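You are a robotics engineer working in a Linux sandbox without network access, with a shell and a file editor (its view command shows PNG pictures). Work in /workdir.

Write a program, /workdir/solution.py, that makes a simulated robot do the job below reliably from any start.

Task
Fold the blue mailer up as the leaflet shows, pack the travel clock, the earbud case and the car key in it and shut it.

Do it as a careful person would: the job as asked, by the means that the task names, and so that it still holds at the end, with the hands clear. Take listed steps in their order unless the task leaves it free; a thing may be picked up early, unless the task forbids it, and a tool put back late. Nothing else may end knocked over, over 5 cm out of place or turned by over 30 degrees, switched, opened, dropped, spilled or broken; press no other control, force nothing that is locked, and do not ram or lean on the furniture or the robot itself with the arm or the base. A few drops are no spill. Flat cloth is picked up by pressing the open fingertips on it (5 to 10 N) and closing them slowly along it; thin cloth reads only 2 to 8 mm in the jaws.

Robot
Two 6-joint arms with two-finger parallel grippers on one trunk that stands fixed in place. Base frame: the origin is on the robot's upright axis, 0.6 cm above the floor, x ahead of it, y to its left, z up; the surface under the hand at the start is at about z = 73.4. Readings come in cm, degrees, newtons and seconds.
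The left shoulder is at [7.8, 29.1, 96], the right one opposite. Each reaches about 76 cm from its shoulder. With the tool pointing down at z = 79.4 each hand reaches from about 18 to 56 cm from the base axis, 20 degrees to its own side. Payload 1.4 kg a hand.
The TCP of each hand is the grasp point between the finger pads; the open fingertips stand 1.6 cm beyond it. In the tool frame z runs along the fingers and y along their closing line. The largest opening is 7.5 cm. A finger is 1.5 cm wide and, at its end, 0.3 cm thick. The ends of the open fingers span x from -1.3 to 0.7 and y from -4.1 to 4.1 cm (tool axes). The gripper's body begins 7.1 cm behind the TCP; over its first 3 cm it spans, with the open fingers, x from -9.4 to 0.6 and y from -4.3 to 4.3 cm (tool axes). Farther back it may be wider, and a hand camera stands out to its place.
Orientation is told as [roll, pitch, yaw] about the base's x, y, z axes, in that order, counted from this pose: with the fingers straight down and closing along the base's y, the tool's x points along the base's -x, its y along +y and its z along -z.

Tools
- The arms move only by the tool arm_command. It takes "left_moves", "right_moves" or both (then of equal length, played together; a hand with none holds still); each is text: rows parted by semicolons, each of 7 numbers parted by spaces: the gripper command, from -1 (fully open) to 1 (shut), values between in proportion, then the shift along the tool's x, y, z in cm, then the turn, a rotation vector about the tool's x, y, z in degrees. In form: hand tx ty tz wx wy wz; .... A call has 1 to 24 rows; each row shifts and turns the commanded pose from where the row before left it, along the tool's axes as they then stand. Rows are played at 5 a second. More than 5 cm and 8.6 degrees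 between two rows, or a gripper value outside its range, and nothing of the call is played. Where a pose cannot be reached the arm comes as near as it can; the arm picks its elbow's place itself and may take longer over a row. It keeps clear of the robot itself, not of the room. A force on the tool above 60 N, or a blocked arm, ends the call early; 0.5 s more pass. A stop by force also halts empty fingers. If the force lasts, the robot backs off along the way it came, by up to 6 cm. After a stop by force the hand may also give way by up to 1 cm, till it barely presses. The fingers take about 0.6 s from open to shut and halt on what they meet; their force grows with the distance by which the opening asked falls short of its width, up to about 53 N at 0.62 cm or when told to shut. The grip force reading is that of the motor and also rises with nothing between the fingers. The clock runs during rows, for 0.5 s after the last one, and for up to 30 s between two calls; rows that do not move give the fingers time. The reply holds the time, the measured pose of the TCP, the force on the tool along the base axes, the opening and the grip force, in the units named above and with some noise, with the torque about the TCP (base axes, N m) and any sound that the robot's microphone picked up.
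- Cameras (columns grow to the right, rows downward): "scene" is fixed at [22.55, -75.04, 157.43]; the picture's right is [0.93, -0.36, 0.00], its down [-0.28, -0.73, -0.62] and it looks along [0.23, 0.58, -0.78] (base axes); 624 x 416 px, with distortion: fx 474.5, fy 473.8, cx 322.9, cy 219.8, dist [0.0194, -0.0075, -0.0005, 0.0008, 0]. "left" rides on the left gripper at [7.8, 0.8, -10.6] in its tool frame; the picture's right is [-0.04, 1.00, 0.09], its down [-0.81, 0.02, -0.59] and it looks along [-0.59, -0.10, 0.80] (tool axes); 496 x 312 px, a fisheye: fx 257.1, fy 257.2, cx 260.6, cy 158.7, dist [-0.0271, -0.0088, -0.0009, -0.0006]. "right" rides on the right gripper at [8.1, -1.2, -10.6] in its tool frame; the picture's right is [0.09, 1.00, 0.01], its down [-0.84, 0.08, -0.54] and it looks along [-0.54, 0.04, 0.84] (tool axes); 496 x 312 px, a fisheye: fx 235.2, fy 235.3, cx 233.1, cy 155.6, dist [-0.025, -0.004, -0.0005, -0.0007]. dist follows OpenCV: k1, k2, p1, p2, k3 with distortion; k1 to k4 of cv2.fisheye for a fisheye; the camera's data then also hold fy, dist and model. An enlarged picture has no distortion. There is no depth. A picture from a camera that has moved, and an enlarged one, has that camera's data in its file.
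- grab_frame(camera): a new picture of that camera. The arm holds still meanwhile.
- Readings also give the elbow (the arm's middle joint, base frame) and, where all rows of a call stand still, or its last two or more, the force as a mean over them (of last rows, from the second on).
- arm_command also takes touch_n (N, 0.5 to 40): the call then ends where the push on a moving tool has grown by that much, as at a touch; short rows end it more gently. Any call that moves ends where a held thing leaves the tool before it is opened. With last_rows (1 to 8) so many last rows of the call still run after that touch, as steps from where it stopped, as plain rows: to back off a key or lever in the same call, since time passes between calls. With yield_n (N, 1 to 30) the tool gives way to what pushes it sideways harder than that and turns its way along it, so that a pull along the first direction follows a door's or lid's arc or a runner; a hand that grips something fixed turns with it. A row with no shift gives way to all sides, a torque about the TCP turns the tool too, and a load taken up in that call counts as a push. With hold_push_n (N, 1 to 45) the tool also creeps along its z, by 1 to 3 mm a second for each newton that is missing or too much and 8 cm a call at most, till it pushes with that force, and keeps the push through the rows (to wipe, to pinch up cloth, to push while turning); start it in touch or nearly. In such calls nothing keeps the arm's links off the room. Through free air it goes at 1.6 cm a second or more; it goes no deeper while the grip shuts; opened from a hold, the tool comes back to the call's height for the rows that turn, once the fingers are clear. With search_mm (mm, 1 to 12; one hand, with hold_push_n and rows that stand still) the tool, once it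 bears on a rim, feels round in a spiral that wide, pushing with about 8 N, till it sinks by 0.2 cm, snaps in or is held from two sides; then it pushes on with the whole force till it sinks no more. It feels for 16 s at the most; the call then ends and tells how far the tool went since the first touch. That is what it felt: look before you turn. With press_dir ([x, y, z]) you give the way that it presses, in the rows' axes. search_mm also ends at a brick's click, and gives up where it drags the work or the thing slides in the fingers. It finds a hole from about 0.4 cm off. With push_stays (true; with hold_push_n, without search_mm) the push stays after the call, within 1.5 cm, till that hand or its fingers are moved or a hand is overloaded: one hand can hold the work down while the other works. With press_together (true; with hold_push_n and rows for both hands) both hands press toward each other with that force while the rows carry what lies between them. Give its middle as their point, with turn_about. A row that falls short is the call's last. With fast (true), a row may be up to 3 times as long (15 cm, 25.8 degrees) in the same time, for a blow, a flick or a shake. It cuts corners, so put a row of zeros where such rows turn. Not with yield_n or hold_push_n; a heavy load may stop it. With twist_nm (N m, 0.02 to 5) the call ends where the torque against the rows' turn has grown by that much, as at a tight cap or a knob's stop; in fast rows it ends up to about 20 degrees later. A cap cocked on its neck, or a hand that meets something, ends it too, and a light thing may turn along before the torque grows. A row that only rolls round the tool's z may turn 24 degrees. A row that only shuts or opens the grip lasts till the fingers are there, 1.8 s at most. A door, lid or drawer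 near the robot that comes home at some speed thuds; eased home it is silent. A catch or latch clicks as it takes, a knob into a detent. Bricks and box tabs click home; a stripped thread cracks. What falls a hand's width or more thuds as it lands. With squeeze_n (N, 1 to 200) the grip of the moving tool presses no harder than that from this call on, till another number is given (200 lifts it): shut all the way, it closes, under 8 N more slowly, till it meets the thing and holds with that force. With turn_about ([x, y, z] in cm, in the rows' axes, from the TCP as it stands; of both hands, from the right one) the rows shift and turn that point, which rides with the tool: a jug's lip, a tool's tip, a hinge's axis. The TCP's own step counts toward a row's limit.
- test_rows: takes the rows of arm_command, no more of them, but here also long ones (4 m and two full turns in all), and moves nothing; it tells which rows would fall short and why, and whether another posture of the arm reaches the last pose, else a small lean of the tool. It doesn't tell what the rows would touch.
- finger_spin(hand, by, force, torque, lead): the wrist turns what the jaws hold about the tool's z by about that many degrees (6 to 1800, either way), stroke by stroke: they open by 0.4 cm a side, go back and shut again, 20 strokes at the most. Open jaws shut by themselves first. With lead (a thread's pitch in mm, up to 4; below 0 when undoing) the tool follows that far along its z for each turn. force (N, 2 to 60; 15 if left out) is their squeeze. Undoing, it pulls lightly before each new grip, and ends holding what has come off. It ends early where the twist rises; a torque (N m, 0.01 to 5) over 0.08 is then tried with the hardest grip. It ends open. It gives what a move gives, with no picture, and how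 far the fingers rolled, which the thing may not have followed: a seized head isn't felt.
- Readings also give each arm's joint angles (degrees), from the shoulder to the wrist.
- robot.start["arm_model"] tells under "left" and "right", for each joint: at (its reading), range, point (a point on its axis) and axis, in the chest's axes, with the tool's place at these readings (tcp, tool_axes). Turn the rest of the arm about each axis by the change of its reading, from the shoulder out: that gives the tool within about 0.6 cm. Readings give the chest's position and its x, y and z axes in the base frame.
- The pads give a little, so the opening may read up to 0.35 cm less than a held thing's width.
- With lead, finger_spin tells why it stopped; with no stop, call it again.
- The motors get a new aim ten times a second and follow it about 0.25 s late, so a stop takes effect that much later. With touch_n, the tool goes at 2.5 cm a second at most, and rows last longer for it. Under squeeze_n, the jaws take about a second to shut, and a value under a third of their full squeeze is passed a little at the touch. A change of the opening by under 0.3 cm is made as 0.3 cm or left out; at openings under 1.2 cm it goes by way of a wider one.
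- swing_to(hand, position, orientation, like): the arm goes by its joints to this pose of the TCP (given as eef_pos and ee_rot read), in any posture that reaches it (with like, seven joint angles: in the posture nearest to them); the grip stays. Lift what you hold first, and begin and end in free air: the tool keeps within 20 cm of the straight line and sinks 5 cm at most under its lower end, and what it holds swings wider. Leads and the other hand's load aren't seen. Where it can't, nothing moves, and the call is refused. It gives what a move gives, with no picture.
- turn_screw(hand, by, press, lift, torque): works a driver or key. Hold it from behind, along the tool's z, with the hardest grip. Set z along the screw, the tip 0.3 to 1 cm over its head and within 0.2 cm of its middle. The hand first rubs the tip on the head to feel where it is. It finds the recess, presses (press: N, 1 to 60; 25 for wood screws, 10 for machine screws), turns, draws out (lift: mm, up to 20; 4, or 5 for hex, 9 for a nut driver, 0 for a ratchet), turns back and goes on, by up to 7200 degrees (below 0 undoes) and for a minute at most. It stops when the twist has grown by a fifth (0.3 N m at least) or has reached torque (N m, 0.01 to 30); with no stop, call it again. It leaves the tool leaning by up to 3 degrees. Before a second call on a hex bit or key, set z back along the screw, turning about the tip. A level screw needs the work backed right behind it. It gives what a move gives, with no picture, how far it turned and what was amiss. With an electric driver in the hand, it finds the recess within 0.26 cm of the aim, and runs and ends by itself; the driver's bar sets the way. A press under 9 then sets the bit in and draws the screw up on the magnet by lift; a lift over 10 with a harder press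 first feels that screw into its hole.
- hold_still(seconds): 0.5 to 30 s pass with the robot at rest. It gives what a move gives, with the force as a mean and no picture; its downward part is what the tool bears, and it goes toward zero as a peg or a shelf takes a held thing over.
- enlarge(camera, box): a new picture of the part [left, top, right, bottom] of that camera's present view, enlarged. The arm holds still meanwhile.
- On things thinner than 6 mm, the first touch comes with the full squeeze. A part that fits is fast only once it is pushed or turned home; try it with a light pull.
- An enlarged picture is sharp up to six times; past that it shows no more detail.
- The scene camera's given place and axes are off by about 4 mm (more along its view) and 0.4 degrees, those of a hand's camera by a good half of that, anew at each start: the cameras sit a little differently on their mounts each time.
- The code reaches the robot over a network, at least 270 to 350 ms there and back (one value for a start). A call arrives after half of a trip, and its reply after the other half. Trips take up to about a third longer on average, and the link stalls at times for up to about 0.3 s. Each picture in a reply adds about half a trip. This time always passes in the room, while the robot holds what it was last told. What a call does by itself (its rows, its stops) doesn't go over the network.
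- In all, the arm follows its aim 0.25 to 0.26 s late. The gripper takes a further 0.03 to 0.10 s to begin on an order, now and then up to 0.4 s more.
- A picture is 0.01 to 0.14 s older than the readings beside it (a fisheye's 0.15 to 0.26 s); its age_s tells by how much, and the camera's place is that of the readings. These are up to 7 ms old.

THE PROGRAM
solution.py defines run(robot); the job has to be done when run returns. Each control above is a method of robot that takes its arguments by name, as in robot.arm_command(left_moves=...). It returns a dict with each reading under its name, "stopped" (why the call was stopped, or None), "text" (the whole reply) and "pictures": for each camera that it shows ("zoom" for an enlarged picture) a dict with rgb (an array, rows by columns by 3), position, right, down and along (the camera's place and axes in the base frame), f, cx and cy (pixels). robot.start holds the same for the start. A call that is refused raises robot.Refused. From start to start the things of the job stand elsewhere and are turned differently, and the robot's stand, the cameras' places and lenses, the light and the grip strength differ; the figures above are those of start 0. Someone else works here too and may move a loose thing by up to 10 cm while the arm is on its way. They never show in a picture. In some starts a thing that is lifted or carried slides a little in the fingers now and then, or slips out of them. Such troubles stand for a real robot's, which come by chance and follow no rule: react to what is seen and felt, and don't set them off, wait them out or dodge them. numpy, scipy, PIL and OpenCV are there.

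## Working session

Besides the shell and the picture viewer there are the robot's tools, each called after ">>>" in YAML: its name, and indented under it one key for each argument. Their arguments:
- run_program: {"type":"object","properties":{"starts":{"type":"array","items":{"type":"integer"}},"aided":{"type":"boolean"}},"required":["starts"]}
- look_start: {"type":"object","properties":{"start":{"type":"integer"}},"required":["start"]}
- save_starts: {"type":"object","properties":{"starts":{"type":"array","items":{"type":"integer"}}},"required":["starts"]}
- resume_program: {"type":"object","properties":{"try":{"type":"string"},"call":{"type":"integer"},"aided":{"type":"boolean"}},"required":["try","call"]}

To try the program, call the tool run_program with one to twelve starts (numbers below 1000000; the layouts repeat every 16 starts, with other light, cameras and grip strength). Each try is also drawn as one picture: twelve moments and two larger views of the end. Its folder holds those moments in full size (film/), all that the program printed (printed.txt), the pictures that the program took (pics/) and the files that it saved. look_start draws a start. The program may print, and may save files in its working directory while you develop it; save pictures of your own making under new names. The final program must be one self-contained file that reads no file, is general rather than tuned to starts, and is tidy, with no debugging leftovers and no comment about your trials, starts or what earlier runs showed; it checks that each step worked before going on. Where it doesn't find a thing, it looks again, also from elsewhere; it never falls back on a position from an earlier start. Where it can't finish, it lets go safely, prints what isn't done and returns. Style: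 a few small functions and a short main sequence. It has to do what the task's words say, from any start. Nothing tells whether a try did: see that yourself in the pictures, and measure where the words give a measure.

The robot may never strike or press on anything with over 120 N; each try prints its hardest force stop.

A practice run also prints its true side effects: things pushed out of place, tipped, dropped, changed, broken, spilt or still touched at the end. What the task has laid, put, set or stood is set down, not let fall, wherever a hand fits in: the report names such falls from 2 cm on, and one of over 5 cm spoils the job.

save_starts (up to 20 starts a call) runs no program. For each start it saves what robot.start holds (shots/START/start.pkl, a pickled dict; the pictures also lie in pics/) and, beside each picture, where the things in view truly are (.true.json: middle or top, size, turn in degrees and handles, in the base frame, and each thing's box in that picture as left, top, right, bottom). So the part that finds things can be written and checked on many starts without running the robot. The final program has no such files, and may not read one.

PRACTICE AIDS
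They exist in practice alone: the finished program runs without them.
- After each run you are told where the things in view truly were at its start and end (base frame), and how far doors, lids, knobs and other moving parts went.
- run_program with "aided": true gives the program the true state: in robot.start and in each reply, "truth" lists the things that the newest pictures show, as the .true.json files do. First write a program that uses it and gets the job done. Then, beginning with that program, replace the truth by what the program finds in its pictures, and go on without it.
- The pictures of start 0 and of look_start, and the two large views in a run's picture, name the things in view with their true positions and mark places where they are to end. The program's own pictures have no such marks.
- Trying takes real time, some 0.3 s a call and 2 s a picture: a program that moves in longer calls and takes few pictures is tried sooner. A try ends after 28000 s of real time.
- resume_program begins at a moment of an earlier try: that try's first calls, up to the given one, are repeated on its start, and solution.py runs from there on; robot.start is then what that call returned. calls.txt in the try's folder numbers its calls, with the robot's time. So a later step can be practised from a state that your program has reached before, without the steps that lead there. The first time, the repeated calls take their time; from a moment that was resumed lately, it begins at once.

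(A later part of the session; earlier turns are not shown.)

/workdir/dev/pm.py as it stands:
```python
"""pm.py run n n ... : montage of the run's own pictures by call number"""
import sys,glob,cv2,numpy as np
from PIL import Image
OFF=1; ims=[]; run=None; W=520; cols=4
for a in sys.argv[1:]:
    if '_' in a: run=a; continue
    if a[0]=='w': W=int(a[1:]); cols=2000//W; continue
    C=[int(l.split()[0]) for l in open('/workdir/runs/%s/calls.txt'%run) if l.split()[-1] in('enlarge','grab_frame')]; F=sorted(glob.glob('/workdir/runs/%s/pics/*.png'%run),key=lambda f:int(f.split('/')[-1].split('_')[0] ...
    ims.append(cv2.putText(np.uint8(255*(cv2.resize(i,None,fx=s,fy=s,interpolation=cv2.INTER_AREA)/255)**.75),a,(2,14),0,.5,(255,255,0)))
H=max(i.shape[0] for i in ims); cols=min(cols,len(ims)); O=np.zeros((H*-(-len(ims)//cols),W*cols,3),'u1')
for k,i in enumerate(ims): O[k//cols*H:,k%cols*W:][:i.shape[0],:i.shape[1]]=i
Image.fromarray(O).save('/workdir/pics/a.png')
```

```bash
cd /workdir; for s in 94 97 99 212 213 215 217; do echo $s $(awk '$NF!="arm_command"{printf "%s%s ",$1,substr($NF,1,1)}' <(tail -160 runs/120_start$s/calls.txt)); done; cat src/5_cell.py
```

```text
94 665g 667g 669g 670e 680g 682g 684g 685e 694g 696g 698g 699e 702g 704g 706g 708g 709e 737g 739g 741g 743g 744e 754g 756g 758g 760g 761e 770g 772g 774g 776g 777e 787g 789g 792g 794g 795e 800g 802g 805g 807g 808e 813g 815g 818g 820g 821e
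97 625g 627g 629g 630e 633g 635g 637g 639g 640e 646g 648g 650g 651e 661g 663g 665g 666e 675g 677g 679g 680e 683g 685g 687g 689g 690e 718g 720g 722g 724g 725e 735g 737g 739g 741g 742e 770g 772g 774g 776g 777e
99 652g 654g 656g 657e 660g 662g 664g 666g 667e 673g 675g 677g 678e 688g 690g 692g 693e 702g 704g 706g 707e 710g 712g 714g 716g 717e 745g 747g 749g 751g 752e 762g 764g 766g 768g 769e 797g 799g 801g 803g 804e
212 734g 736g 738g 739e 748g 750g 752g 753e 756g 758g 760g 762g 763e 787g 789g 791g 793g 794e 804g 806g 808g 810g 811e 813g 815g 817g 819g 821g 823g 824e 834g 836g 838g 840g 841e 843g 845g 847g 849g 851g 853g 854e 882g 884g 886g 888g 889e
213 732g 734g 736g 737e 740g 742g 744g 746g 747e 775g 777g 779g 781g 782e 791g 793g 795g 797g 798e 826g 828g 830g 832g 833e 842g 844g 846g 848g 849e 877g 879g 881g 883g 884e
215 729g 731g 733g 734e 744g 746g 748g 749e 758g 760g 762g 763e 766g 768g 770g 772g 773e 801g 803g 805g 807g 808e 818g 820g 822g 824g 825e 834g 836g 838g 840g 841e 850g 852g 854g 856g 857e 863g 865g 867g 869g 870e 877g 879g 881g 883g 884e
217 681g 683g 685g 686e 696g 698g 700g 701e 710g 712g 714g 715e 718g 720g 722g 724g 725e 747g 749g 751g 753g 754e 763g 765g 767g 769g 770e 779g 781g 783g 785g 786e 795g 797g 799g 801g 802e 830g 832g 834g 836g 837e
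# ---------------------------------------------------------------- the work cell

# Places of the left hand's camera, each with the point that it looks at; z is counted from the table.
EYES = {'front': ((23, 31, 30), (40, 5, 4)), 'side': ((38, 39, 25), (40, 11, 0)), 'rear': ((51, 33, 26), (42, 6, 2)),
        'far': ((28, 48, 27), (40, 8, 3)), 'top': ((35, 9, 31), (36, 0, 0))}


class Cell:
    """What is known of the table and the mailer, and the hands' moves in the mailer's frame."""

    def __init__(self, robot):
        self.arms, self.random = Arms(robot), np.random.default_rng(0)
        self.box, self.angles, self.mirrored = None, dict.fromkeys(HINGES, 0.), False
        self.level = 74.  # height of the card on the table; a first guess till it is measured
        self.ahead = 0.  # how much farther out the table's edge makes the arms work
        self.held, self.grasp = dict.fromkeys(HANDS), None
        self.count = Counter()  # how often those steps were done that the cameras cannot vouch for
        self.scene, self.seen, self.table, self.things = None, None, None, {}
        self.mounts = {h: inv(self.arms.read(h)) @ given_pose(robot.start['pictures'][h]) for h in HANDS}

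    def hand(self, role):
        return role if role in HANDS else HANDS[(role == 'r') != self.mirrored]

    def hinge(self, name):
        return name.translate(str.maketrans('+-', '-+')) if self.mirrored else name

    def angle(self, name):
        return self.angles[self.hinge(name)]

    def expect(self, angles):
        self.angles.update({self.hinge(name): angle for name, angle in angles.items()})

    def station(self, x, y, yaw):
        T = pose([x + self.ahead, y, self.level], [0, 0, yaw])
        return MIRROR_Y @ T @ MIRROR_X if self.mirrored else T

    def card(self):
        """Points all over the mailer."""
        return np.vstack([apply(self.box @ fold(name, self.angles), FILL[name]) for name in PANELS])

    def placed(self, role, k, box=None):
        """A key in the base frame. Keys for 'l' and 'r' come in the mailer's frame, unlike 'left' and 'right'."""
        if role in HANDS:
            return k
        M = (self.box if box is None else box) @ (MIRROR_X if self.mirrored else np.eye(4))
        return Key(M @ k.pose @ (MIRROR_Y if self.mirrored else np.eye(4)), k.gap, M[:3, :3] @ k.push)

    def go(self, role, *keys, **options):
        return self.arms.move({self.hand(role): [self.placed(role, k) for k in keys]}, **options)

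    def follow(self, role, *keys):
        """Go through keys against a changing load: what the soft joints fall short by is added to the next command."""
        hand, most = self.hand(role), np.repeat([2.5, 8], 3)
        for k in keys:
            self.go(role, k, step=1)
            short = change(self.arms.pose(hand), self.placed(role, k).pose)
            self.arms.trim[hand] = np.clip(self.arms.trim[hand] + .8 * short, -most, most)

    def ease(self, role, *keys, box=None):
        """How well a hand gets to all these keys; below zero it does not."""
        hand, worst = self.hand(role), 9
        for k in keys:
            T = self.placed(role, k, box).pose
            worst = min(worst, margin(hand, T, self.arms.error[hand][:6]) / 4 - 1)
            worst = min(worst, room_to_chest(balls(hand, T, k.gap)) - 1.5) if worst > 0 else worst
        return worst

    def free_way(self, hand, k):
        """The stops on a way to a key through free air: the straight way if it is clear, else a detour."""
        other, start = HANDS[hand == 'left'], self.arms.pose(hand)
        neighbour = balls(other, self.arms.pose(other), self.arms.gap(other))
        card = cKDTree([[0, 0, 0]] if self.box is None else self.card())

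        def room(T):
            B = balls(hand, T, max(k.gap, self.arms.gap(hand)))
            return min(room_to_chest(B), room_between(B, neighbour), (card.query(B)[0] - RADII).min(),
                       (B[:, 2] - RADII).min() - self.level - 1.5, 66 + self.ahead - (B[:, 0] + RADII).max(),
                       margin(hand, T, self.arms.error[hand][:6]) / 3 + 2)

        def lack(stops):
            worst = 0
            for T in (T for A, B in zip([start] + stops, stops) for T in between(hand, A, B, 3, 12)):
                wanted = min(2.5, *(free + .2 * distance(T, end) @ [1, .2] for end, free in ends)) - .4
                if (worst := max(worst, wanted - room(T))) >= least:
                    break
            return worst
        ends, way, least = [(T, room(T)) for T in (start, k.pose)], None, 2
        straight = between(hand, start, k.pose, 3, 12)
        for scatter in np.arange(150) ** .6:
            via = changed(straight[self.random.integers(len(straight))],
                          scatter * self.random.normal([0, 0, .3, 0, 0, 0], [.6] * 3 + [1] * 3))
            stops = [via, k.pose] if scatter else [k.pose]
            if least > 0 and (short := lack(stops)) < least:
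                way, least = stops, short
        if way is None:
            raise Stuck('no free way for the %s hand' % hand)
        return way

    def travel(self, role, k, make_way=True):
        """Go to a key through free air. The other hand first steps aside if it is in the way."""
        hand, k = self.hand(role), self.placed(role, k)
        other = HANDS[hand == 'left']
        room = room_between(balls(hand, k.pose, k.gap), balls(other, self.arms.pose(other), 7.5))
        if room < 4 and make_way and not self.held[other]:
            self.stand_by(other, 'far')
        self.go(hand, *[Key(T, k.gap) for T in self.free_way(hand, k)], step=4.5, wait=1)
        self.arms.sync(hand)

    def let_go(self, role):
        """Open the jaws a little and draw the tool back along itself. A thing that they carry is lowered first."""
        hand = self.hand(role)
        if self.held[hand] in self.things and self.arms.gap(hand) > 1:
            here = Key(self.arms.pose(hand))
            self.go(hand, shifted(here, 0, 0, self.level + .6 - apply(here.pose, TIP)[2]), step=1, touch_n=8)
        here = Key(self.arms.pose(hand), min(7.5, self.arms.gap(hand) + (2.5 if self.arms.gap(hand) > .1 else 0)))
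        self.held[hand] = None
        back = max((by for by in (2, 4, 6, 7.5) if self.ease(hand, drawn_back(here, by)) > -1), default=0)
        self.go(hand, here, here, here, drawn_back(here, back), squeeze_n=200)

    def gaze(self, hand, eye, target):
        """The key at which a hand's camera stands at the eye and sees the target past its fingertips."""
        camera = looking(*np.multiply([eye, target], [1, SIDE[hand], 1]) + [self.ahead, 0, self.level])
        return Key(camera @ pose(turn=[0, -17, 0]) @ pose(turn=[0, 0, 90]) @ inv(self.mounts[hand]), 7.5)

    def stand_by(self, role, eye='front'):
        hand = self.hand(role)
        if self.held[hand]:
            self.let_go(hand)
        self.travel(hand, self.gaze(hand, *EYES[eye]), eye == 'top')

    def check_grip(self, role, what, least=.1, most=.5):
        if not least < self.arms.gap(self.hand(role)) < most:
            raise Stuck('the %s is not in the jaws' % what)
        self.held[self.hand(role)] = what

    def overview(self):
        """The scene camera's picture, enlarged round the mailer."""
        pixels = self.scene.pixels(np.vstack([self.card() + [x, y, 0] for x, y in product((-4, 4), repeat=2)]))
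        size = self.scene.data['rgb'].shape[1::-1]
        return Picture(self.arms, 'scene', np.clip([pixels.min(0), pixels.max(0)], 0, size).ravel().tolist())

    def views(self, hands, eyes):
        """Pictures from those of the named places that the hands get to."""
        pictures = []
        for hand, eye in product(hands, eyes):
            with suppress(Stuck):
                self.stand_by(hand, eye)
                pictures.append(Picture(self.arms, hand))
        return pictures

    def look(self):
        """Bring the mailer's pose and angles in line with what the free hands' cameras and the scene camera see."""
        free = sorted((h for h in HANDS if not self.held[h]), key=lambda h: -self.arms.pose(h)[2, 3])
        for eyes, enough in ((('rear', 'side', 'front')[len(free) - 1:], .65), (('rear', 'far', 'front'), .5)):
            pictures = self.views(free, eyes) + [self.overview()]
            if max(self.angles.values()) < 10 and (blank := find_blank(pictures, self.level)) is not None:
                self.seen = state_of(blank, self.angles)
            evidence = Evidence(pictures, apply(self.box, [0, 3, 5]), self.level)
            expected = state_of(self.box, self.angles)
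            self.seen[2] += 360 * round((expected[2] - self.seen[2]) / 360)
            state = fit_state(evidence, self.seen, expected)
            self.box = pose([*state[:2], self.level], [0, 0, state[2]])
            if evidence.share(state) > enough:
                self.seen, self.angles = state, dict(zip(HINGES, state[3:]))
                return
        raise Stuck('the mailer cannot be made out')


def calibration_views(c, hand, count=18):
    """Pictures of the flat blank from poses like those that the folding will use."""
    here, keys, outline = Picture(c.arms, hand), [], apply(c.box, OUTLINE[::5])
    height, width = here.data['rgb'].shape[:2]
    for attempt in range(6000):
        x, y, z, lean_x, lean_y, head = c.random.uniform([28, -10, 8, -45, -10, 60], [50, 28, 22, 10, 60, 230])
        k = key([x, y * SIDE[hand], z + c.level], (lean_x, lean_y * SIDE[hand]), head * SIDE[hand], 7.5)
        pixels = here.pixels(outline, k.pose @ c.mounts[hand]) / [width, height]
        in_view = (np.abs(pixels - [.5, .25]) < [.42, .25]).all(1).mean()
        if len(keys) < count and in_view > .55 - attempt / 8000 and c.ease(hand, k) > 1.5:
            keys.append(k)
    pictures = [here]
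    while keys:
        keys.sort(key=lambda k: -distance(k.pose, c.arms.pose(hand)) @ [2, 1])
        c.travel(hand, keys.pop())
        pictures.append(Picture(c.arms, hand))
    c.stand_by(hand)
    return pictures


def calibrate(c):
    """Find the blank, and measure on it where the hands and the cameras truly are."""
    for _ in range(3):
        pictures = c.views(HANDS, ['rear']) + c.views(HANDS, ['side', 'far', 'front'])
        c.scene = Picture(c.arms, 'scene')
        c.box = find_blank(pictures + [c.scene], c.level)
        if c.box is None:
            continue
        pictures += [c.overview()] + calibration_views(c, 'left') + calibration_views(c, 'right') + [c.scene]
        for reaches in ((40, 30, 20, 12, 8, 5, 3, 3), (10, 5, 3, 3)):
            c.box, agreeing = fit_errors(c.arms, pictures, c.box, reaches)
        c.level, c.seen = c.box[2, 3], state_of(c.box, c.angles)
        if agreeing > .75:
            return
    raise Stuck('the flat mailer could not be made out')
```

```bash
cd /workdir; python3 dev/pm.py w400 120_start94 706 708 709 741 744 120_start97 687 689 690 722 725 120_start99 714 716 717 749 752 120_start213 744 746 747 779 782 120_start215 770 772 773 805 808 120_start212 760 762 763 791 794
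```

```text
(no output)
```

View /workdir/pics/a.png

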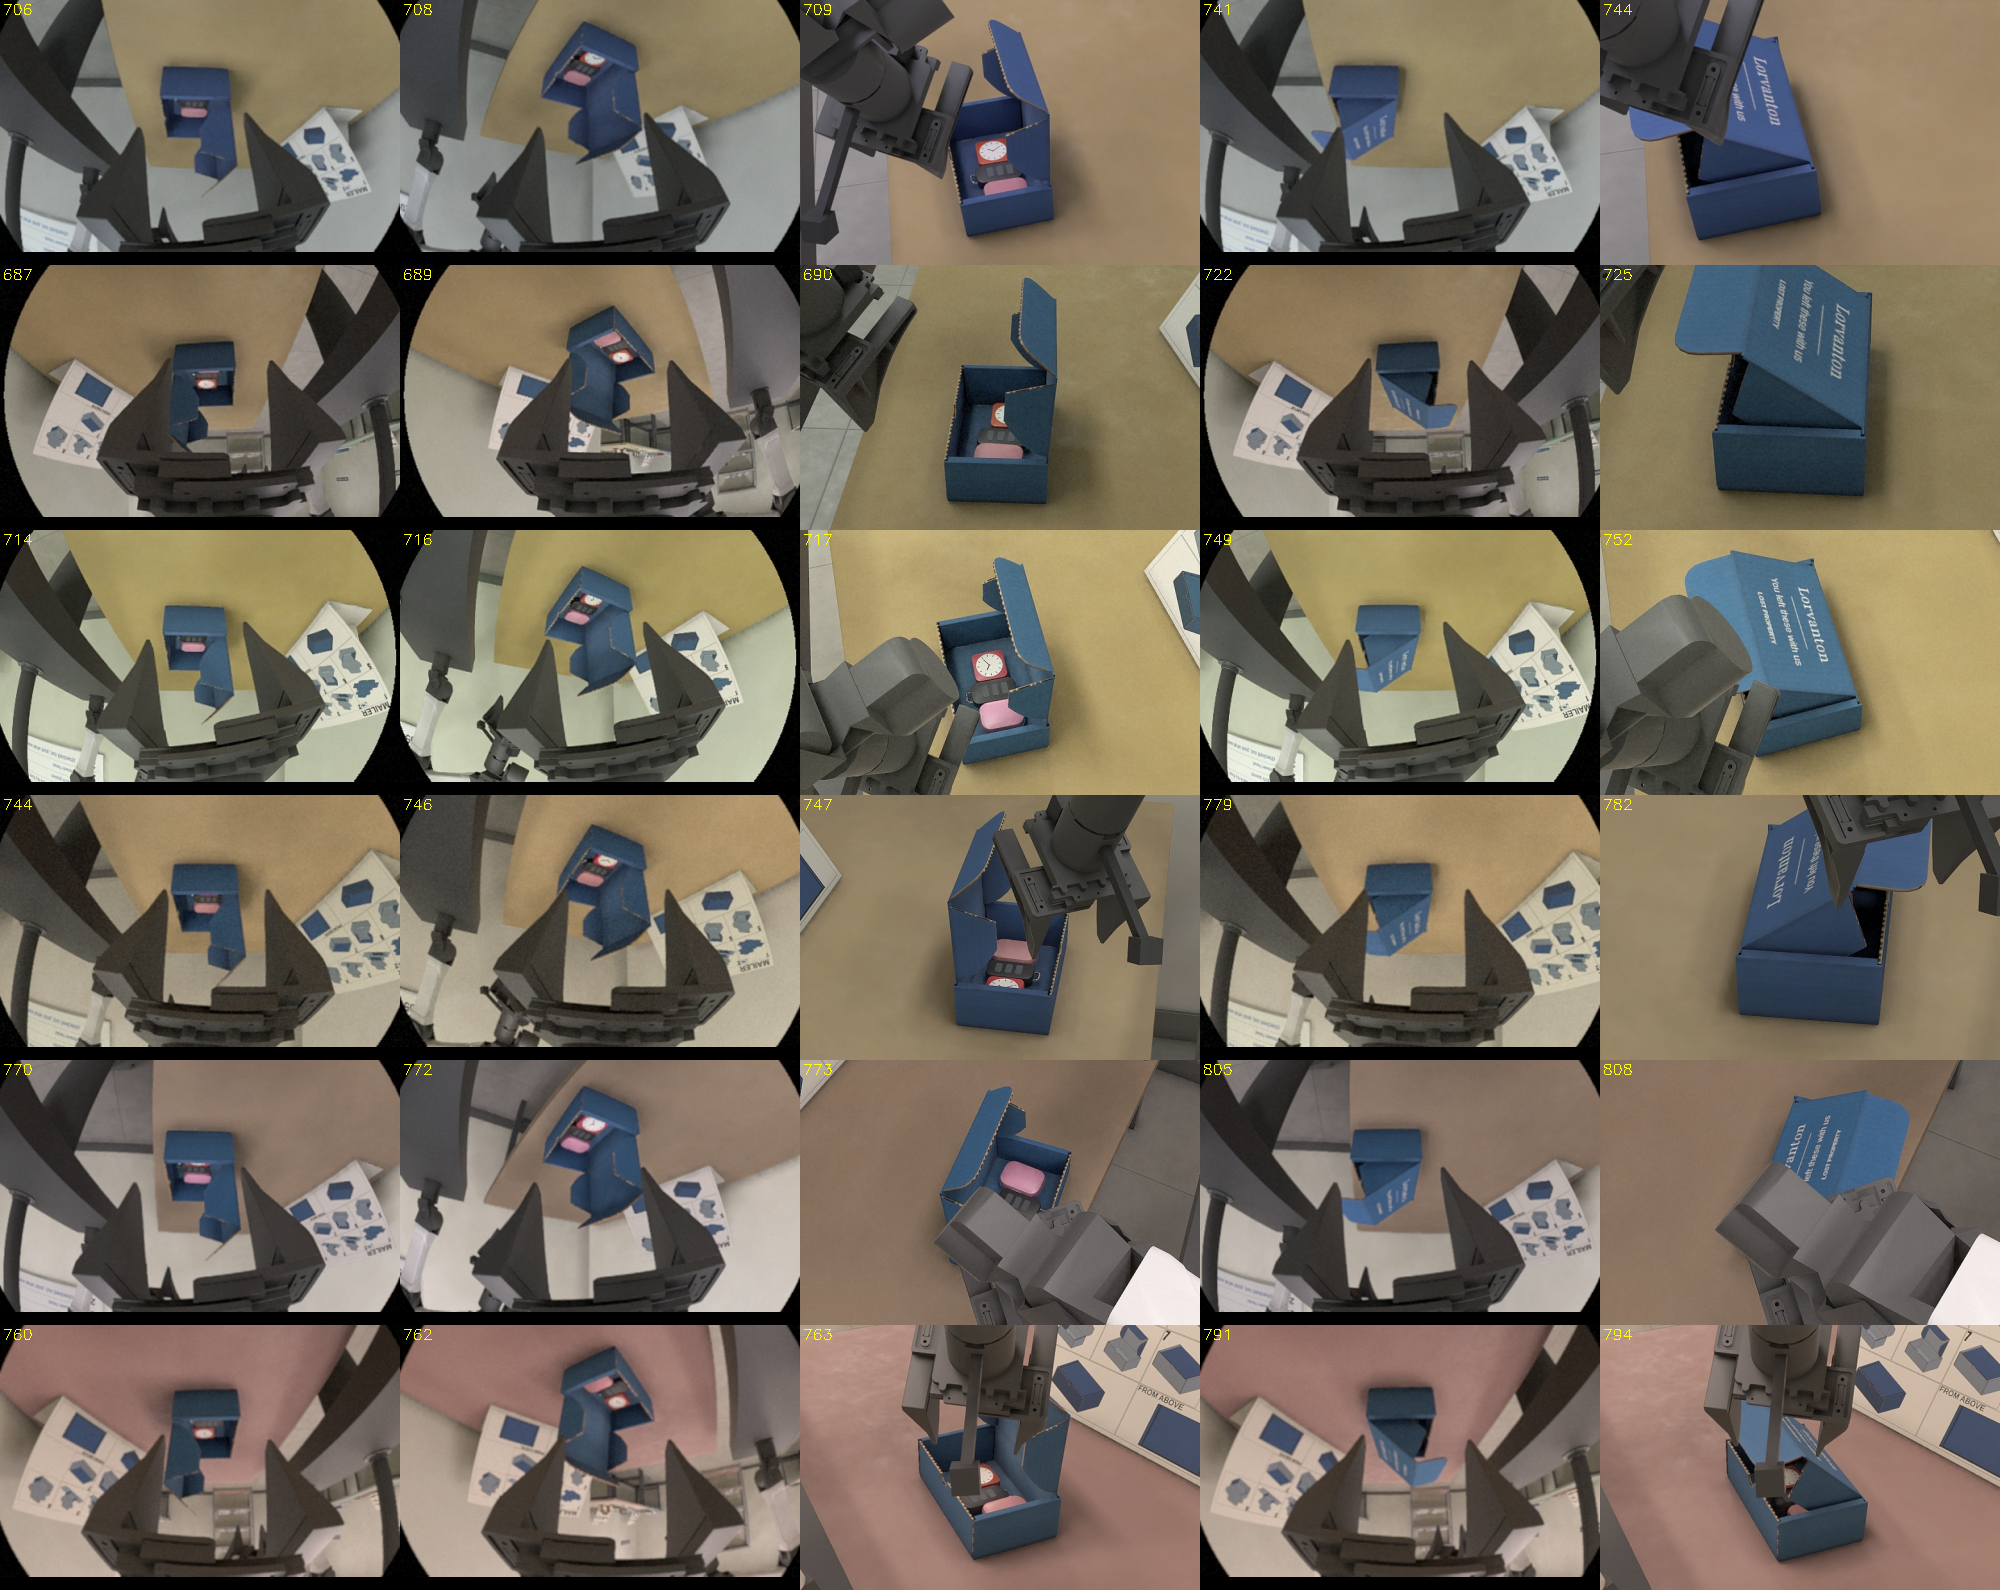

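```bash
cd /workdir; cat dev/build.py; ls dev; cat dev/hooks.py 2>/dev/null
```

```text
"""build.py [final] [R=run:call] [TRUTH=box,things,table] [WATCH=fn,..] [STOP=words,..] [X=extra.py]"""
import sys,glob,pickle
o=dict(a.split('=',1) for a in sys.argv[1:] if '=' in a)
s=''.join(open(f).read() for f in sorted(glob.glob('/workdir/src/*.py')))
if 'final' not in sys.argv:
    st=None
    if 'R' in o:
        st=[pickle.load(open(glob.glob('/workdir/runs/%s*/states.pkl'%r)[0] if '_' not in r else '/workdir/runs/%s/states.pkl'%r,'rb'))[int(n)] for r,n in (x.split(':') for x in o['R'].split(','))]
    if 'def survey' not in s: s=s.replace("STAGES = (","def survey(c): pass\nSTAGES = (")
    L=lambda k,d='':[w.replace('_',' ') if k=='STOP' else w for w in o.get(k,d).split(',') if w]
    s+='\nRESUME=%r\nTRUTH=%r;WATCH=%r;STOP=%r;SAVE=%s;EYE_SET=%s\n'%(st,L('TRUTH'),L('WATCH'),L('STOP'),o.get('SAVE',1),o.get('EYES','(1,0)'))
    s+=open('/workdir/dev/hooks.py').read()+(open(o['X']).read() if 'X' in o else '')
open('/workdir/solution.py','w').write(s)
L.py
V.py
base0.py
before_shut.py
build.py
cb.py
chk.py
db.py
dry.py
dry2.py
e1.py
e2.py
ed.py
exp.py
fitflat.py
h2.py
hooks.py
ib.py
kin.py
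mk.py
mk.sh
mock.py
model.py
mont.py
ops.py
opt.py
phys.py
pm.py
pr.py
sb.py
sc.py
sh.py
sh2.py
shb.py
sim.py
sm.py
sv.py
t.py
t1.py
t2.py
t3.py
t4.py
t_close2.py
t_close3.py
th8.py
util.py
vb.py
vs.py
wrap.py
x_base.py
x_br.py
x_drop.py
x_f.py
x_g.py
x_p.py
x_prise.py
x_r.py
x_s.py
x_s2.py
x_t.py
x_top.py


# ======================= development hooks (not part of the final program)
import pickle, zlib, time as _time, traceback
np.set_printoptions(suppress=True, linewidth=200, precision=2)
_NAMES = {'front wall': 'front', 'back wall': 'back', 'lid': 'lid', 'tuck flap': 'flap'}
for _n, _s in (('left', '-'), ('right', '+')):
    _NAMES.update({_n + ' ' + a: b + _s for a, b in (('front ear', 'front ear'), ('back ear', 'back ear'), ('outer wall', 'outer'), ('wall top', 'top'), ('inner wall', 'inner'), ('lid wing', 'wing'))})
_SH = lambda n: {'front': 'F', 'back': 'B'}.get(n, n if n in ('lid', 'flap') else ''.join(w[0] for w in n.split()) + n[-1])
class _D: n = 0; truth = {}; G = np.eye(4); states = {}; last = {}; stage = 0; looks = 0; log = []; c = None
_print = print
def _say(*a):
    _D.said.append(' '.join(map(str, a))); open('log.txt', 'w').write('\n'.join(_D.said) + '\n')
print = _say; _D.said = []
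def _detail(*a):
    _D.log.append(' '.join(map(str, a))); open('detail.txt', 'w').write('\n'.join(_D.log) + '\n')
class _Robot:
    def __init__(s, r): s.r = r; s.start = r.start; s.Refused = r.Refused; s.take(r.start)
    def take(s, r):
        for t in r.get('truth') or []: _D.truth[t['name']] = dict(t, n=_D.n)
    def __getattr__(s, k):
        def f(**a):
            r = getattr(s.r, k)(**a); _D.n += 1
            if r.get('pictures'): s.take(r)
            if k == 'arm_command':
                extra = [l for l in r['text'].split('\n') if l and not l.startswith(('clock', 'left_', 'right_', 'chest', 'left joints', 'right joints', 'stops so', 'stopped in'))]
                if extra or r['stopped']: _say('   !! #%d' % _D.n, (r['stopped'] or '')[:100], [e[:190] for e in extra])
            return r
        return f
def _true_state():
    T = _D.truth
    if 'blue mailer' not in T: return None
    m = T['blue mailer']; A = [(0, 0)]; B = [m['centre'][:2]]
    for n, p in {'back wall': (0, 5.9), 'front wall': (0, -5.9), 'left outer wall': (-9.83, 0), 'right outer wall': (9.83, 0)}.items():
        t = T.get('blue mailer ' + n)
        if t and t['n'] >= _D.since: A.append(p); B.append(t['pivot'][:2])
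    A = np.array(A) @ [1, 1j]; B = np.array(B) @ [1, 1j]
    r = np.sum((B - B.mean()) * np.conj(A - A.mean())) + 40 * np.exp(1j * np.radians(m['yaw'])); r /= abs(r); p = B.mean() - r * A.mean()
    M = pose([p.real, p.imag, m['centre'][2] if m['tilt'] else (m['centre'][2] + m['foot_top_z'][0] + .15) / 2], [0, 0, np.angle(r, deg=True)])
    ang = {_NAMES[n[12:]]: t['now'] for n, t in T.items() if 'now' in t and t['n'] >= _D.since}
    things = {n: (apply(_D.G, T[n]['centre']), T[n]['yaw'] + 90 + yaw_of(_D.G), T[n]['tilt'], T[n]['size'], T[n]['n'] >= _D.since) for n in SIZES if n in T}
    return dict(box=_D.G @ M, angles=ang, tilt=m['tilt'], things=things)
_D.since = 0
def _pack(p):
    d = dict(p.data); d['rgb'] = cv2.imencode('.png', d['rgb'])[1]
    return dict(camera=p.camera, data=d, hands={h: tuple(k[:2]) for h, k in p.hands.items()})
def _plain(c):
    d = {k: v for k, v in c.__dict__.items() if k not in ('arms', 'scene', 'things', 'grasp')}
    d['arms'] = dict(aim={h: tuple(k) for h, k in c.arms.aim.items()}, error=c.arms.error, reply={k: v for k, v in c.arms.reply.items() if k not in ('pictures', 'truth')})
    if hasattr(c, 'things'): d['things'] = {n: tuple(t) for n, t in c.things.items()}
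    if getattr(c, 'grasp', None): d['grasp'] = tuple(c.grasp)
    d['scene'] = dict(c.scene.__dict__, data=dict(c.scene.data, rgb=c.scene.data['rgb'].shape), hands={h: tuple(k) for h, k in c.scene.hands.items()})
    d['scene'] = {k: v for k, v in d['scene'].items() if k in ('camera', 'data', 'hands', 'given', 'pose')}
    return pickle.loads(pickle.dumps(d))
def _restore(c, d):
    d = dict(d); a = d.pop('arms'); c.arms.aim = {h: Key(*k) for h, k in a['aim'].items()}; c.arms.error = a['error']; c.arms.reply = a['reply']
    c.scene = Picture.__new__(Picture); c.scene.__dict__.update(d.pop('scene')); c.scene.data = dict(c.scene.data, rgb=np.zeros(c.scene.data['rgb'], 'u1'))
    if 'things' in d: c.things = {n: Thing(*t[:3]) for n, t in d.pop('things').items()}
    if 'grasp' in d: c.grasp = Key(*d.pop('grasp'))
    c.__dict__.update(d)
def _checkpoint(c):
    _D.states[_D.n] = zlib.compress(pickle.dumps((_plain(c), {k: getattr(_D, k) for k in ('n', 'truth', 'G', 'last', 'stage', 'looks')})))
    pickle.dump(_D.states, open('states.pkl', 'wb'))
_taken = []
_pinit = Picture.__init__
def _pi(s, *a, **k): _pinit(s, *a, **k); _taken.append(s)
Picture.__init__ = _pi
def _dump(tag, c, before, t):
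    if SAVE: pickle.dump(dict(tag=tag, n=_D.n, pics=[_pack(p) for p in _taken], before=before, after=_plain(c), truth=t), open('L%03d_%s.pkl' % (_D.looks, tag.replace(' ', '_')), 'wb'))
    _D.looks += 1; _taken.clear()
def _true_things(c, t, names=None):
    for n, v in t['things'].items():
        if v[4] and (names is None or n in names): c.things[n] = Thing(n, v[0][:2], v[1])
_look = getattr(Cell, 'look', None)
def _dlook(c, *a, **k):
    before = _plain(c); _D.since = _D.n; _taken.clear(); t0 = _time.process_time()
    fail = None
    try: _look(c, *a, **k)
    except Stuck as e: fail = e
    t = _true_state()
    if 'box' in TRUTH: c.box = t['box'].copy(); c.box[2, 3] = c.level; c.angles.update(t['angles'])
    if 'things' in TRUTH: _true_things(c, t)
    ang = t['angles'] if t else c.angles
    ch = {n: a for n, a in ang.items() if abs(a - _D.last.get(n, 0)) > 2.5}; _D.last.update(ch)
    err = ''
    if t and 'box' not in TRUTH:
        e = change(t['box'], c.box)[[0, 1, 5]]
        err = (' ERR %s' % e.round(1) if (np.abs(e) > [.25, .25, 1.2]).any() else '') + ''.join(' ERR %s=%.0f(%.0f)' % (_SH(n), c.angles[n], a) for n, a in ang.items() if abs(a - c.angles[n]) > 7 and n[:3] not in ('top', 'inn'))
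    line = '  #%d (%.1f %.1f %.0f)%s %s%s' % (_D.n, *c.box[:2, 3], yaw_of(c.box), ' tilt%d' % t['tilt'] if t and t['tilt'] > 1 else '', ' '.join('%s=%.0f' % (_SH(n), a) for n, a in sorted(ch.items())), err)
    if t and _D.tag.startswith(('pack', 'make')): line += ' ' + ' '.join('%s%s y%.0f t%d' % (n[-4:], apply(inv(t['box']), v[0]).round(1), (v[1] - yaw_of(t['box'])) % 180, v[2]) for n, v in t['things'].items() if np.abs(apply(inv(t['box']), v[0])).max() < 12)
    _say(_D.tag, line); _detail('LOOK', line); _dump(_D.tag, c, before, t); _checkpoint(c)
    if fail: raise fail
Cell.look = _dlook; _D.tag = 'start'
_go = Cell.go
def _dgo(c, role, *keys, **k):
    try: return _go(c, role, *keys, **k)
    finally:
        f = traceback.extract_stack()[-2]; h = c.hand(role); r = c.arms.reply
        if f.name != "travel":
            tip = apply(inv(c.box) @ c.arms.pose(h), TIP) * [-1 if c.mirrored else 1, 1, 1]; extra = ''
            if f.name in WATCH:
                _D.since = _D.n; c.overview(); t = _true_state(); _taken.pop()
                if t: extra = ' | %s t%d ' % (numbers(inv(c.box) @ t['box'])[[0, 1, 2, 5]].round(1), t['tilt']) + ' '.join('%s=%.0f' % (_SH(n), a) for n, a in sorted(t['angles'].items()) if abs(a - _D.last.get(n, 0)) > 1.5)
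            _detail('#%d' % _D.n, f.name, role, 'tip', tip.round(1), 'lag', change(c.arms.aim[h].pose, c.arms.read(h)).round(1), 'F', r[h + '_ft_force'], 'gap', r[h + '_finger_gap'], extra)
Cell.go = _dgo
_work = work
def work(c, *steps, **k):
    def wrap(s):
        def do(c):
            _D.tag = s.what.replace('the ', '').replace("'", '')[:22] + ('~' if c.mirrored else ''); _detail('STEP', _D.tag)
            if any(w in s.what for w in STOP): raise SystemExit
            s.do(c)
        return s._replace(do=do)
    _work(c, *map(wrap, steps), **k)
_calibrate = calibrate
def _dcal(c):
    try: _calibrate(c)
    finally:
        t = _true_state()
        if t and c.box is not None: _D.G = c.box @ inv(t['box']); _say('cal', change(t['box'], c.box)[[0, 1, 2, 5]], c.arms.error['left'][:6].round(1), c.arms.error['right'][:6].round(1), '#%d' % _D.n)
        _dump('cal', c, None, _true_state())
_survey = survey
def survey(c, *a):
    before = _plain(c); _D.since = _D.n; _taken.clear()
    try: _survey(c, *a)
    finally:
        t = _true_state(); _dump('survey', c, before, t)
        if not a: _D.stage += 1; _checkpoint(c)
        _say('survey #%d %.1f' % (_D.n, c.ahead), *['%s(%.0f %.0f)' % (n[-4:], *v.place) for n, v in c.things.items()])
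        for n in (a[0] if a else SIZES):
            if n in c.things: _thing_err(c, t, n, .8, 12)
def _thing_err(c, t, name, far, turn):
    if t and name in t['things']:
        v = t['things'][name]; e = (c.things[name].place - v[0][:2]).round(1), round(turn_between(c.things[name], Thing(name, 0, v[1])))
        if np.abs(e[0]).max() > far or abs(e[1]) > turn: _say('   ERR', name, *e)
_closely = look_closely
def look_closely(c, name, *a):
    before = _plain(c); _D.since = _D.n; _taken.clear()
    try: return _closely(c, name, *a)
    finally:
        t = _true_state(); _dump('close ' + name, c, before, t); _thing_err(c, t, name, .4, 6)
def _stage(i, f):
    def g(c):
        if i >= _D.stage: _D.stage = i; {calibrate: _dcal, _survey: survey}.get(f, f)(c)
    return g
STAGES = tuple((w, _stage(i, f)) for i, (w, f) in enumerate(STAGES))
_run = run; _cinit = Cell.__init__
def _ci(c, robot):
    if RESUME:
        d, e = min((pickle.loads(zlib.decompress(r)) for r in RESUME), key=lambda s: abs(s[0]['arms']['reply']['clock'] - robot.start['clock']) / 5 + sum(np.abs(np.subtract(s[0]['arms']['reply'][h + '_eef_pos'], robot.start[h + '_eef_pos'])).sum() for h in HANDS)); robot.start = dict(d['arms']['reply'], pictures=dict.fromkeys(HANDS, dict(position=[0, 0, 0], right=[1, 0, 0], down=[0, 1, 0], along=[0, 0, 1])))
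    _cinit(c, robot); _D.c = c
    if RESUME:
        _restore(c, d)
        for k, v in e.items(): setattr(_D, k, v)
Cell.__init__ = _ci
def run(robot):
    try: main(Cell(_Robot(robot))) if 'main' in globals() else _run(_Robot(robot))
    except SystemExit: print('dev stop')
    except Exception as e: print(repr(e), [(f.name, f.line[:60]) for f in traceback.extract_tb(e.__traceback__)[-4:]])
    _print(_D.said[-1][:300])
def peek(c, tag='', *cams):
    _D.since = _D.n; c.overview()
    for h in cams: Picture(c.arms, c.hand(h))
    t = _true_state(); r = c.arms.reply; m = [-1 if c.mirrored else 1, 1, 1]
    print(tag, numbers(inv(c.box) @ t['box'])[[0, 1, 2, 5]].round(1), ' '.join('%s=%.0f' % (_SH(n), a) for n, a in sorted(t['angles'].items()) if abs(a - _D.last.get(n, 0)) > 1.5),
          *[(ro, (m * apply(inv(c.box) @ c.arms.pose(c.hand(ro)), TIP)).round(1).tolist(), r[c.hand(ro) + '_ft_force'], r[c.hand(ro) + '_finger_gap']) for ro in 'r'])
```

```bash
cd /workdir; sed -n '/^Key = /,$p' src/1_arm.py; sed -n '1,75p' src/2_mailer.py
```

```text
Key = namedtuple('Key', 'pose gap push', defaults=(0, (0, 0, 0)))


def key(point, lean=(0, 0), head=-90, gap=0, finger=0, push=(0, 0, 0)):
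    """A pose by its fingertips' place (finger +-1: one finger's), the tool's lean and the way its camera stands out."""
    T = pose(point, [-lean[1], lean[0], 0]) @ pose(turn=[0, 0, head + 180]) @ DOWN
    return Key(T @ pose(-TIP - [0, finger * gap / 2, 0]), gap, push)


def on(T, k):
    return k._replace(pose=T @ k.pose)


def shifted(k, *by):
    return on(pose(by), k)


def opened(k, gap):
    return Key(k.pose, gap)


def drawn_back(k, by):
    return Key(k.pose @ pose([0, 0, -by]), k.gap)


class Arms:
    """Both arms, told and read in true poses of the base frame."""

    def __init__(self, robot):
        self.robot, self.reply, self.heard = robot, robot.start, ''
        self.aim = {h: Key(self.read(h), min(7.5, self.gap(h))) for h in HANDS}
        self.error = {'left': np.zeros(24), 'right': np.zeros(24), 'scene': np.zeros(6)}
        self.relax()

    def relax(self):
        """Add nothing to the commands for a load."""
        self.trim = {h: np.zeros(6) for h in HANDS}

    def read(self, hand):
        turn = Rotation.from_euler('xyz', self.reply[hand + '_ee_rot'], degrees=True).as_rotvec(degrees=True)
        return pose(self.reply[hand + '_eef_pos'], turn) @ DOWN

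    def pose(self, hand):
        return true_pose(hand, self.read(hand), self.error[hand])

    def gap(self, hand):
        return max(0., self.reply[hand + '_finger_gap'])

    def command(self, hand, k):
        T = k.pose
        for _ in range(3):
            T = T @ inv(true_pose(hand, T, self.error[hand])) @ k.pose
        return eased(hand, changed(pressing(hand, T, k.push), self.trim[hand]))

    def plan(self, hand, keys, step, turn):
        rows = [self.aim[hand]]
        for k in keys:
            way = between(hand, rows[-1].pose, self.command(hand, k), step, turn)
            rows += map(Key, [eased(hand, T) for T in way], np.linspace(rows[-1].gap, k.gap, len(way) + 1)[1:])
        if min(margin(hand, row.pose) for row in rows[1:]) < 0:
            raise Stuck('a pose is out of reach')
        return rows[1:]

    def move(self, paths, step=3, turn=8, wait=0, **options):
        """Lead each hand through its list of keys. Returns whether a touch that was asked for ended the move."""
        plans = {h: self.plan(h, keys, step, turn) for h, keys in paths.items()}
        todo = [{h: rows[min(i, len(rows) - 1)] for h, rows in plans.items()}
                for i in range(max(map(len, plans.values())) + wait)]
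        while todo:
            todo = self.play(todo, options)
            stopped = self.reply['stopped'] or ''
            if 'as was asked' in stopped:
                return True
            if 'out of reach' in self.reply['text'] or stopped and 'left the tool' not in stopped:
                raise Stuck(stopped or 'the arm fell short')
        return False

    def sync(self, hand):
        """In free air the tool rests at its commanded pose; bring the record of that pose in line with it."""
        off = change(self.aim[hand].pose, self.read(hand))
        share = 1 if (np.abs(off) > np.repeat([.5, 1.3], 3)).any() else .2
        self.aim[hand] = Key(changed(self.aim[hand].pose, share * off), self.aim[hand].gap)

    def play(self, todo, options):
        """Send as many rows as one call takes, and return those that are still to be played."""
        rows = [self.aim]
        for row in todo:
            last = rows[-1]
            count = int(max((distance(last[h].pose, k.pose) / [4.9, 8.5]).max() for h, k in row.items())) + 1
            rows += [{h: Key(changed(last[h].pose, change(last[h].pose, k.pose) * (i + 1) / count), k.gap)
                      for h, k in row.items()} for i in range(count)]
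        done = min(24, len(rows) - 1)
        moves = {h + '_moves': '; '.join(row_text(a[h], b[h]) for a, b in zip(rows[:done], rows[1:])) for h in todo[0]}
        try:
            self.reply = self.robot.arm_command(**moves, **options)
        except self.robot.Refused as why:
            raise Stuck('the robot refused a move (%s)' % why) from None
        self.heard += self.reply.get('heard') or ''
        if not self.reply['stopped'] and 'out of reach' not in self.reply['text']:
            self.aim = {**self.aim, **rows[done]}
            return rows[done + 1:]
        told = self.reply['text'].partition('stopped in row ')[2].split()
        if told and told[0].isdigit():
            done = min(done, int(told[0]))
        rest = [{**self.aim, **row} if self.reply['stopped'] else row for row in rows[done:]]  # a stop halts both arms
        self.aim = {**self.aim, **{h: Key(self.read(h), k.gap) for h, k in rest[0].items()}}
        return rest


def row_text(a, b):
    return ' '.join('%.4f' % v for v in (np.clip(1 - b.gap / 3.75, -1, 1), *numbers(inv(a.pose) @ b.pose)))


# ---------------------------------------------------------------- the mailer's model

Panel = namedtuple('Panel', 'parent pivot axis corners')


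def cut_blank():
    """The panels of the flat blank. The names of the paired ones end in + or -, after the sign of their u."""
    def both(half):
        return np.array(half + [(-u, v) for u, v in half[::-1]])

    panels = {'base': Panel(None, (0, 0), (0, 0), both([(9.83, -5.9), (9.83, 5.9)])),
              'front': Panel('base', (0, -5.9), (-1, 0), both([(9.48, -12.19), (9.48, -5.9)])),
              'back': Panel('base', (0, 5.9), (1, 0), both([(9.48, 5.9), (9.48, 12.21)])),
              'lid': Panel('back', (0, 12.21), (1, 0), both([(8.72, 12.21), (8.72, 23.67)])),
              'flap': Panel('lid', (0, 23.67), (1, 0),
                            both([(8.26, 23.67), (8.26, 27.3), (7.97, 28.35), (7.1, 29.18), (6.05, 29.43)]))}
    ear = np.array([(9.48, 6.24), (14.6, 6.24), (15.03, 6.66), (15.03, 10.44), (12.5, 11.84), (9.48, 12)])
    wing = [(8.69, 12.54), (9.6, 12.67), (10.6, 13.08), (11.7, 13.95), (13, 15.45),
            (14.14, 17.38), (14.14, 21.15), (8.69, 23.03)]
    for sign, s in (('+', 1), ('-', -1)):
        for name, parent, corners in (
                ('front ear', 'front', ear[::-1] * [1, -1]), ('back ear', 'back', ear), ('wing', 'lid', wing),
                ('outer', 'base', [(9.83, -6.06), (16.12, -6.06), (16.12, 6.06), (9.83, 6.06)]),
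                ('top', 'outer' + sign, [(16.12, -5.66), (16.82, -5.63), (16.82, 5.63), (16.12, 5.66)]),
                ('inner', 'top' + sign, [(16.82, -5.63), (22.96, -5.32), (22.96, 5.32), (16.82, 5.63)])):
            panels[name + sign] = Panel(parent, (s * corners[0][0], 0), (0, -s), (np.array(corners) * [s, 1])[::s])
    return panels


def rim_of(corners, spacing):
    """Points along a polygon, each with its outward normal."""
    points, normals = [], []
    for a, b in zip(corners, np.roll(corners, -1, 0)):
        count = max(1, round(np.linalg.norm(b - a) / spacing))
        points += [[*(a + (b - a) * (i + .5) / count), 0] for i in range(count)]
        normals += [unit([b[1] - a[1], a[0] - b[0], 0])] * count
    return np.array(points), np.array(normals)


def outside(corners, points):
    """How far points lie outside a convex polygon; negative within it."""
    normals = unit((np.roll(corners, -1, 0) - corners)[:, ::-1] * [1, -1])
    return (points[..., :2] @ normals.T - (corners * normals).sum(1)).max(-1)


def outline_of(panels):
    """Points along the cut edge of the flat blank, each with its outward normal."""
    points, normals = map(np.vstack, zip(*[rim_of(p.corners, .4) for p in panels]))
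    free = np.min([outside(p.corners, points + d * normals) for p in panels for d in (.2, .9)], 0) > .1
    return points[free], normals[free]


def fill_of(corners):
    grid = np.array(list(product(range(-23, 24), range(-12, 30), [0])))
    return np.vstack([grid[outside(corners, grid) < -.3], rim_of(corners, 1)[0]])


def turn_of(panel):
    """The parts of a hinge's turn that go with 1, with its angle's cosine and with its sine."""
    none, quarter, half = [about([*panel.pivot, 0], np.array([*panel.axis, 0]) * angle) for angle in (0, 90, 180)]
    return np.dstack([none + half, none - half, 2 * quarter - none - half]) / 2


PANELS = cut_blank()
HINGES = list(PANELS)[1:]
TURNS = {name: turn_of(PANELS[name]) for name in HINGES}
OUTLINE, OUTWARD = outline_of(PANELS.values())
FILL = {name: fill_of(p.corners) for name, p in PANELS.items()}


def folded(angles):
    """Where the angles of the hinges, in their order, take the panels."""
    frames = {'base': np.eye(4)}
    for name, angle in zip(HINGES, np.radians(angles)):
        frames[name] = frames[PANELS[name].parent] @ (TURNS[name] @ [1, np.cos(angle), np.sin(angle)])
```

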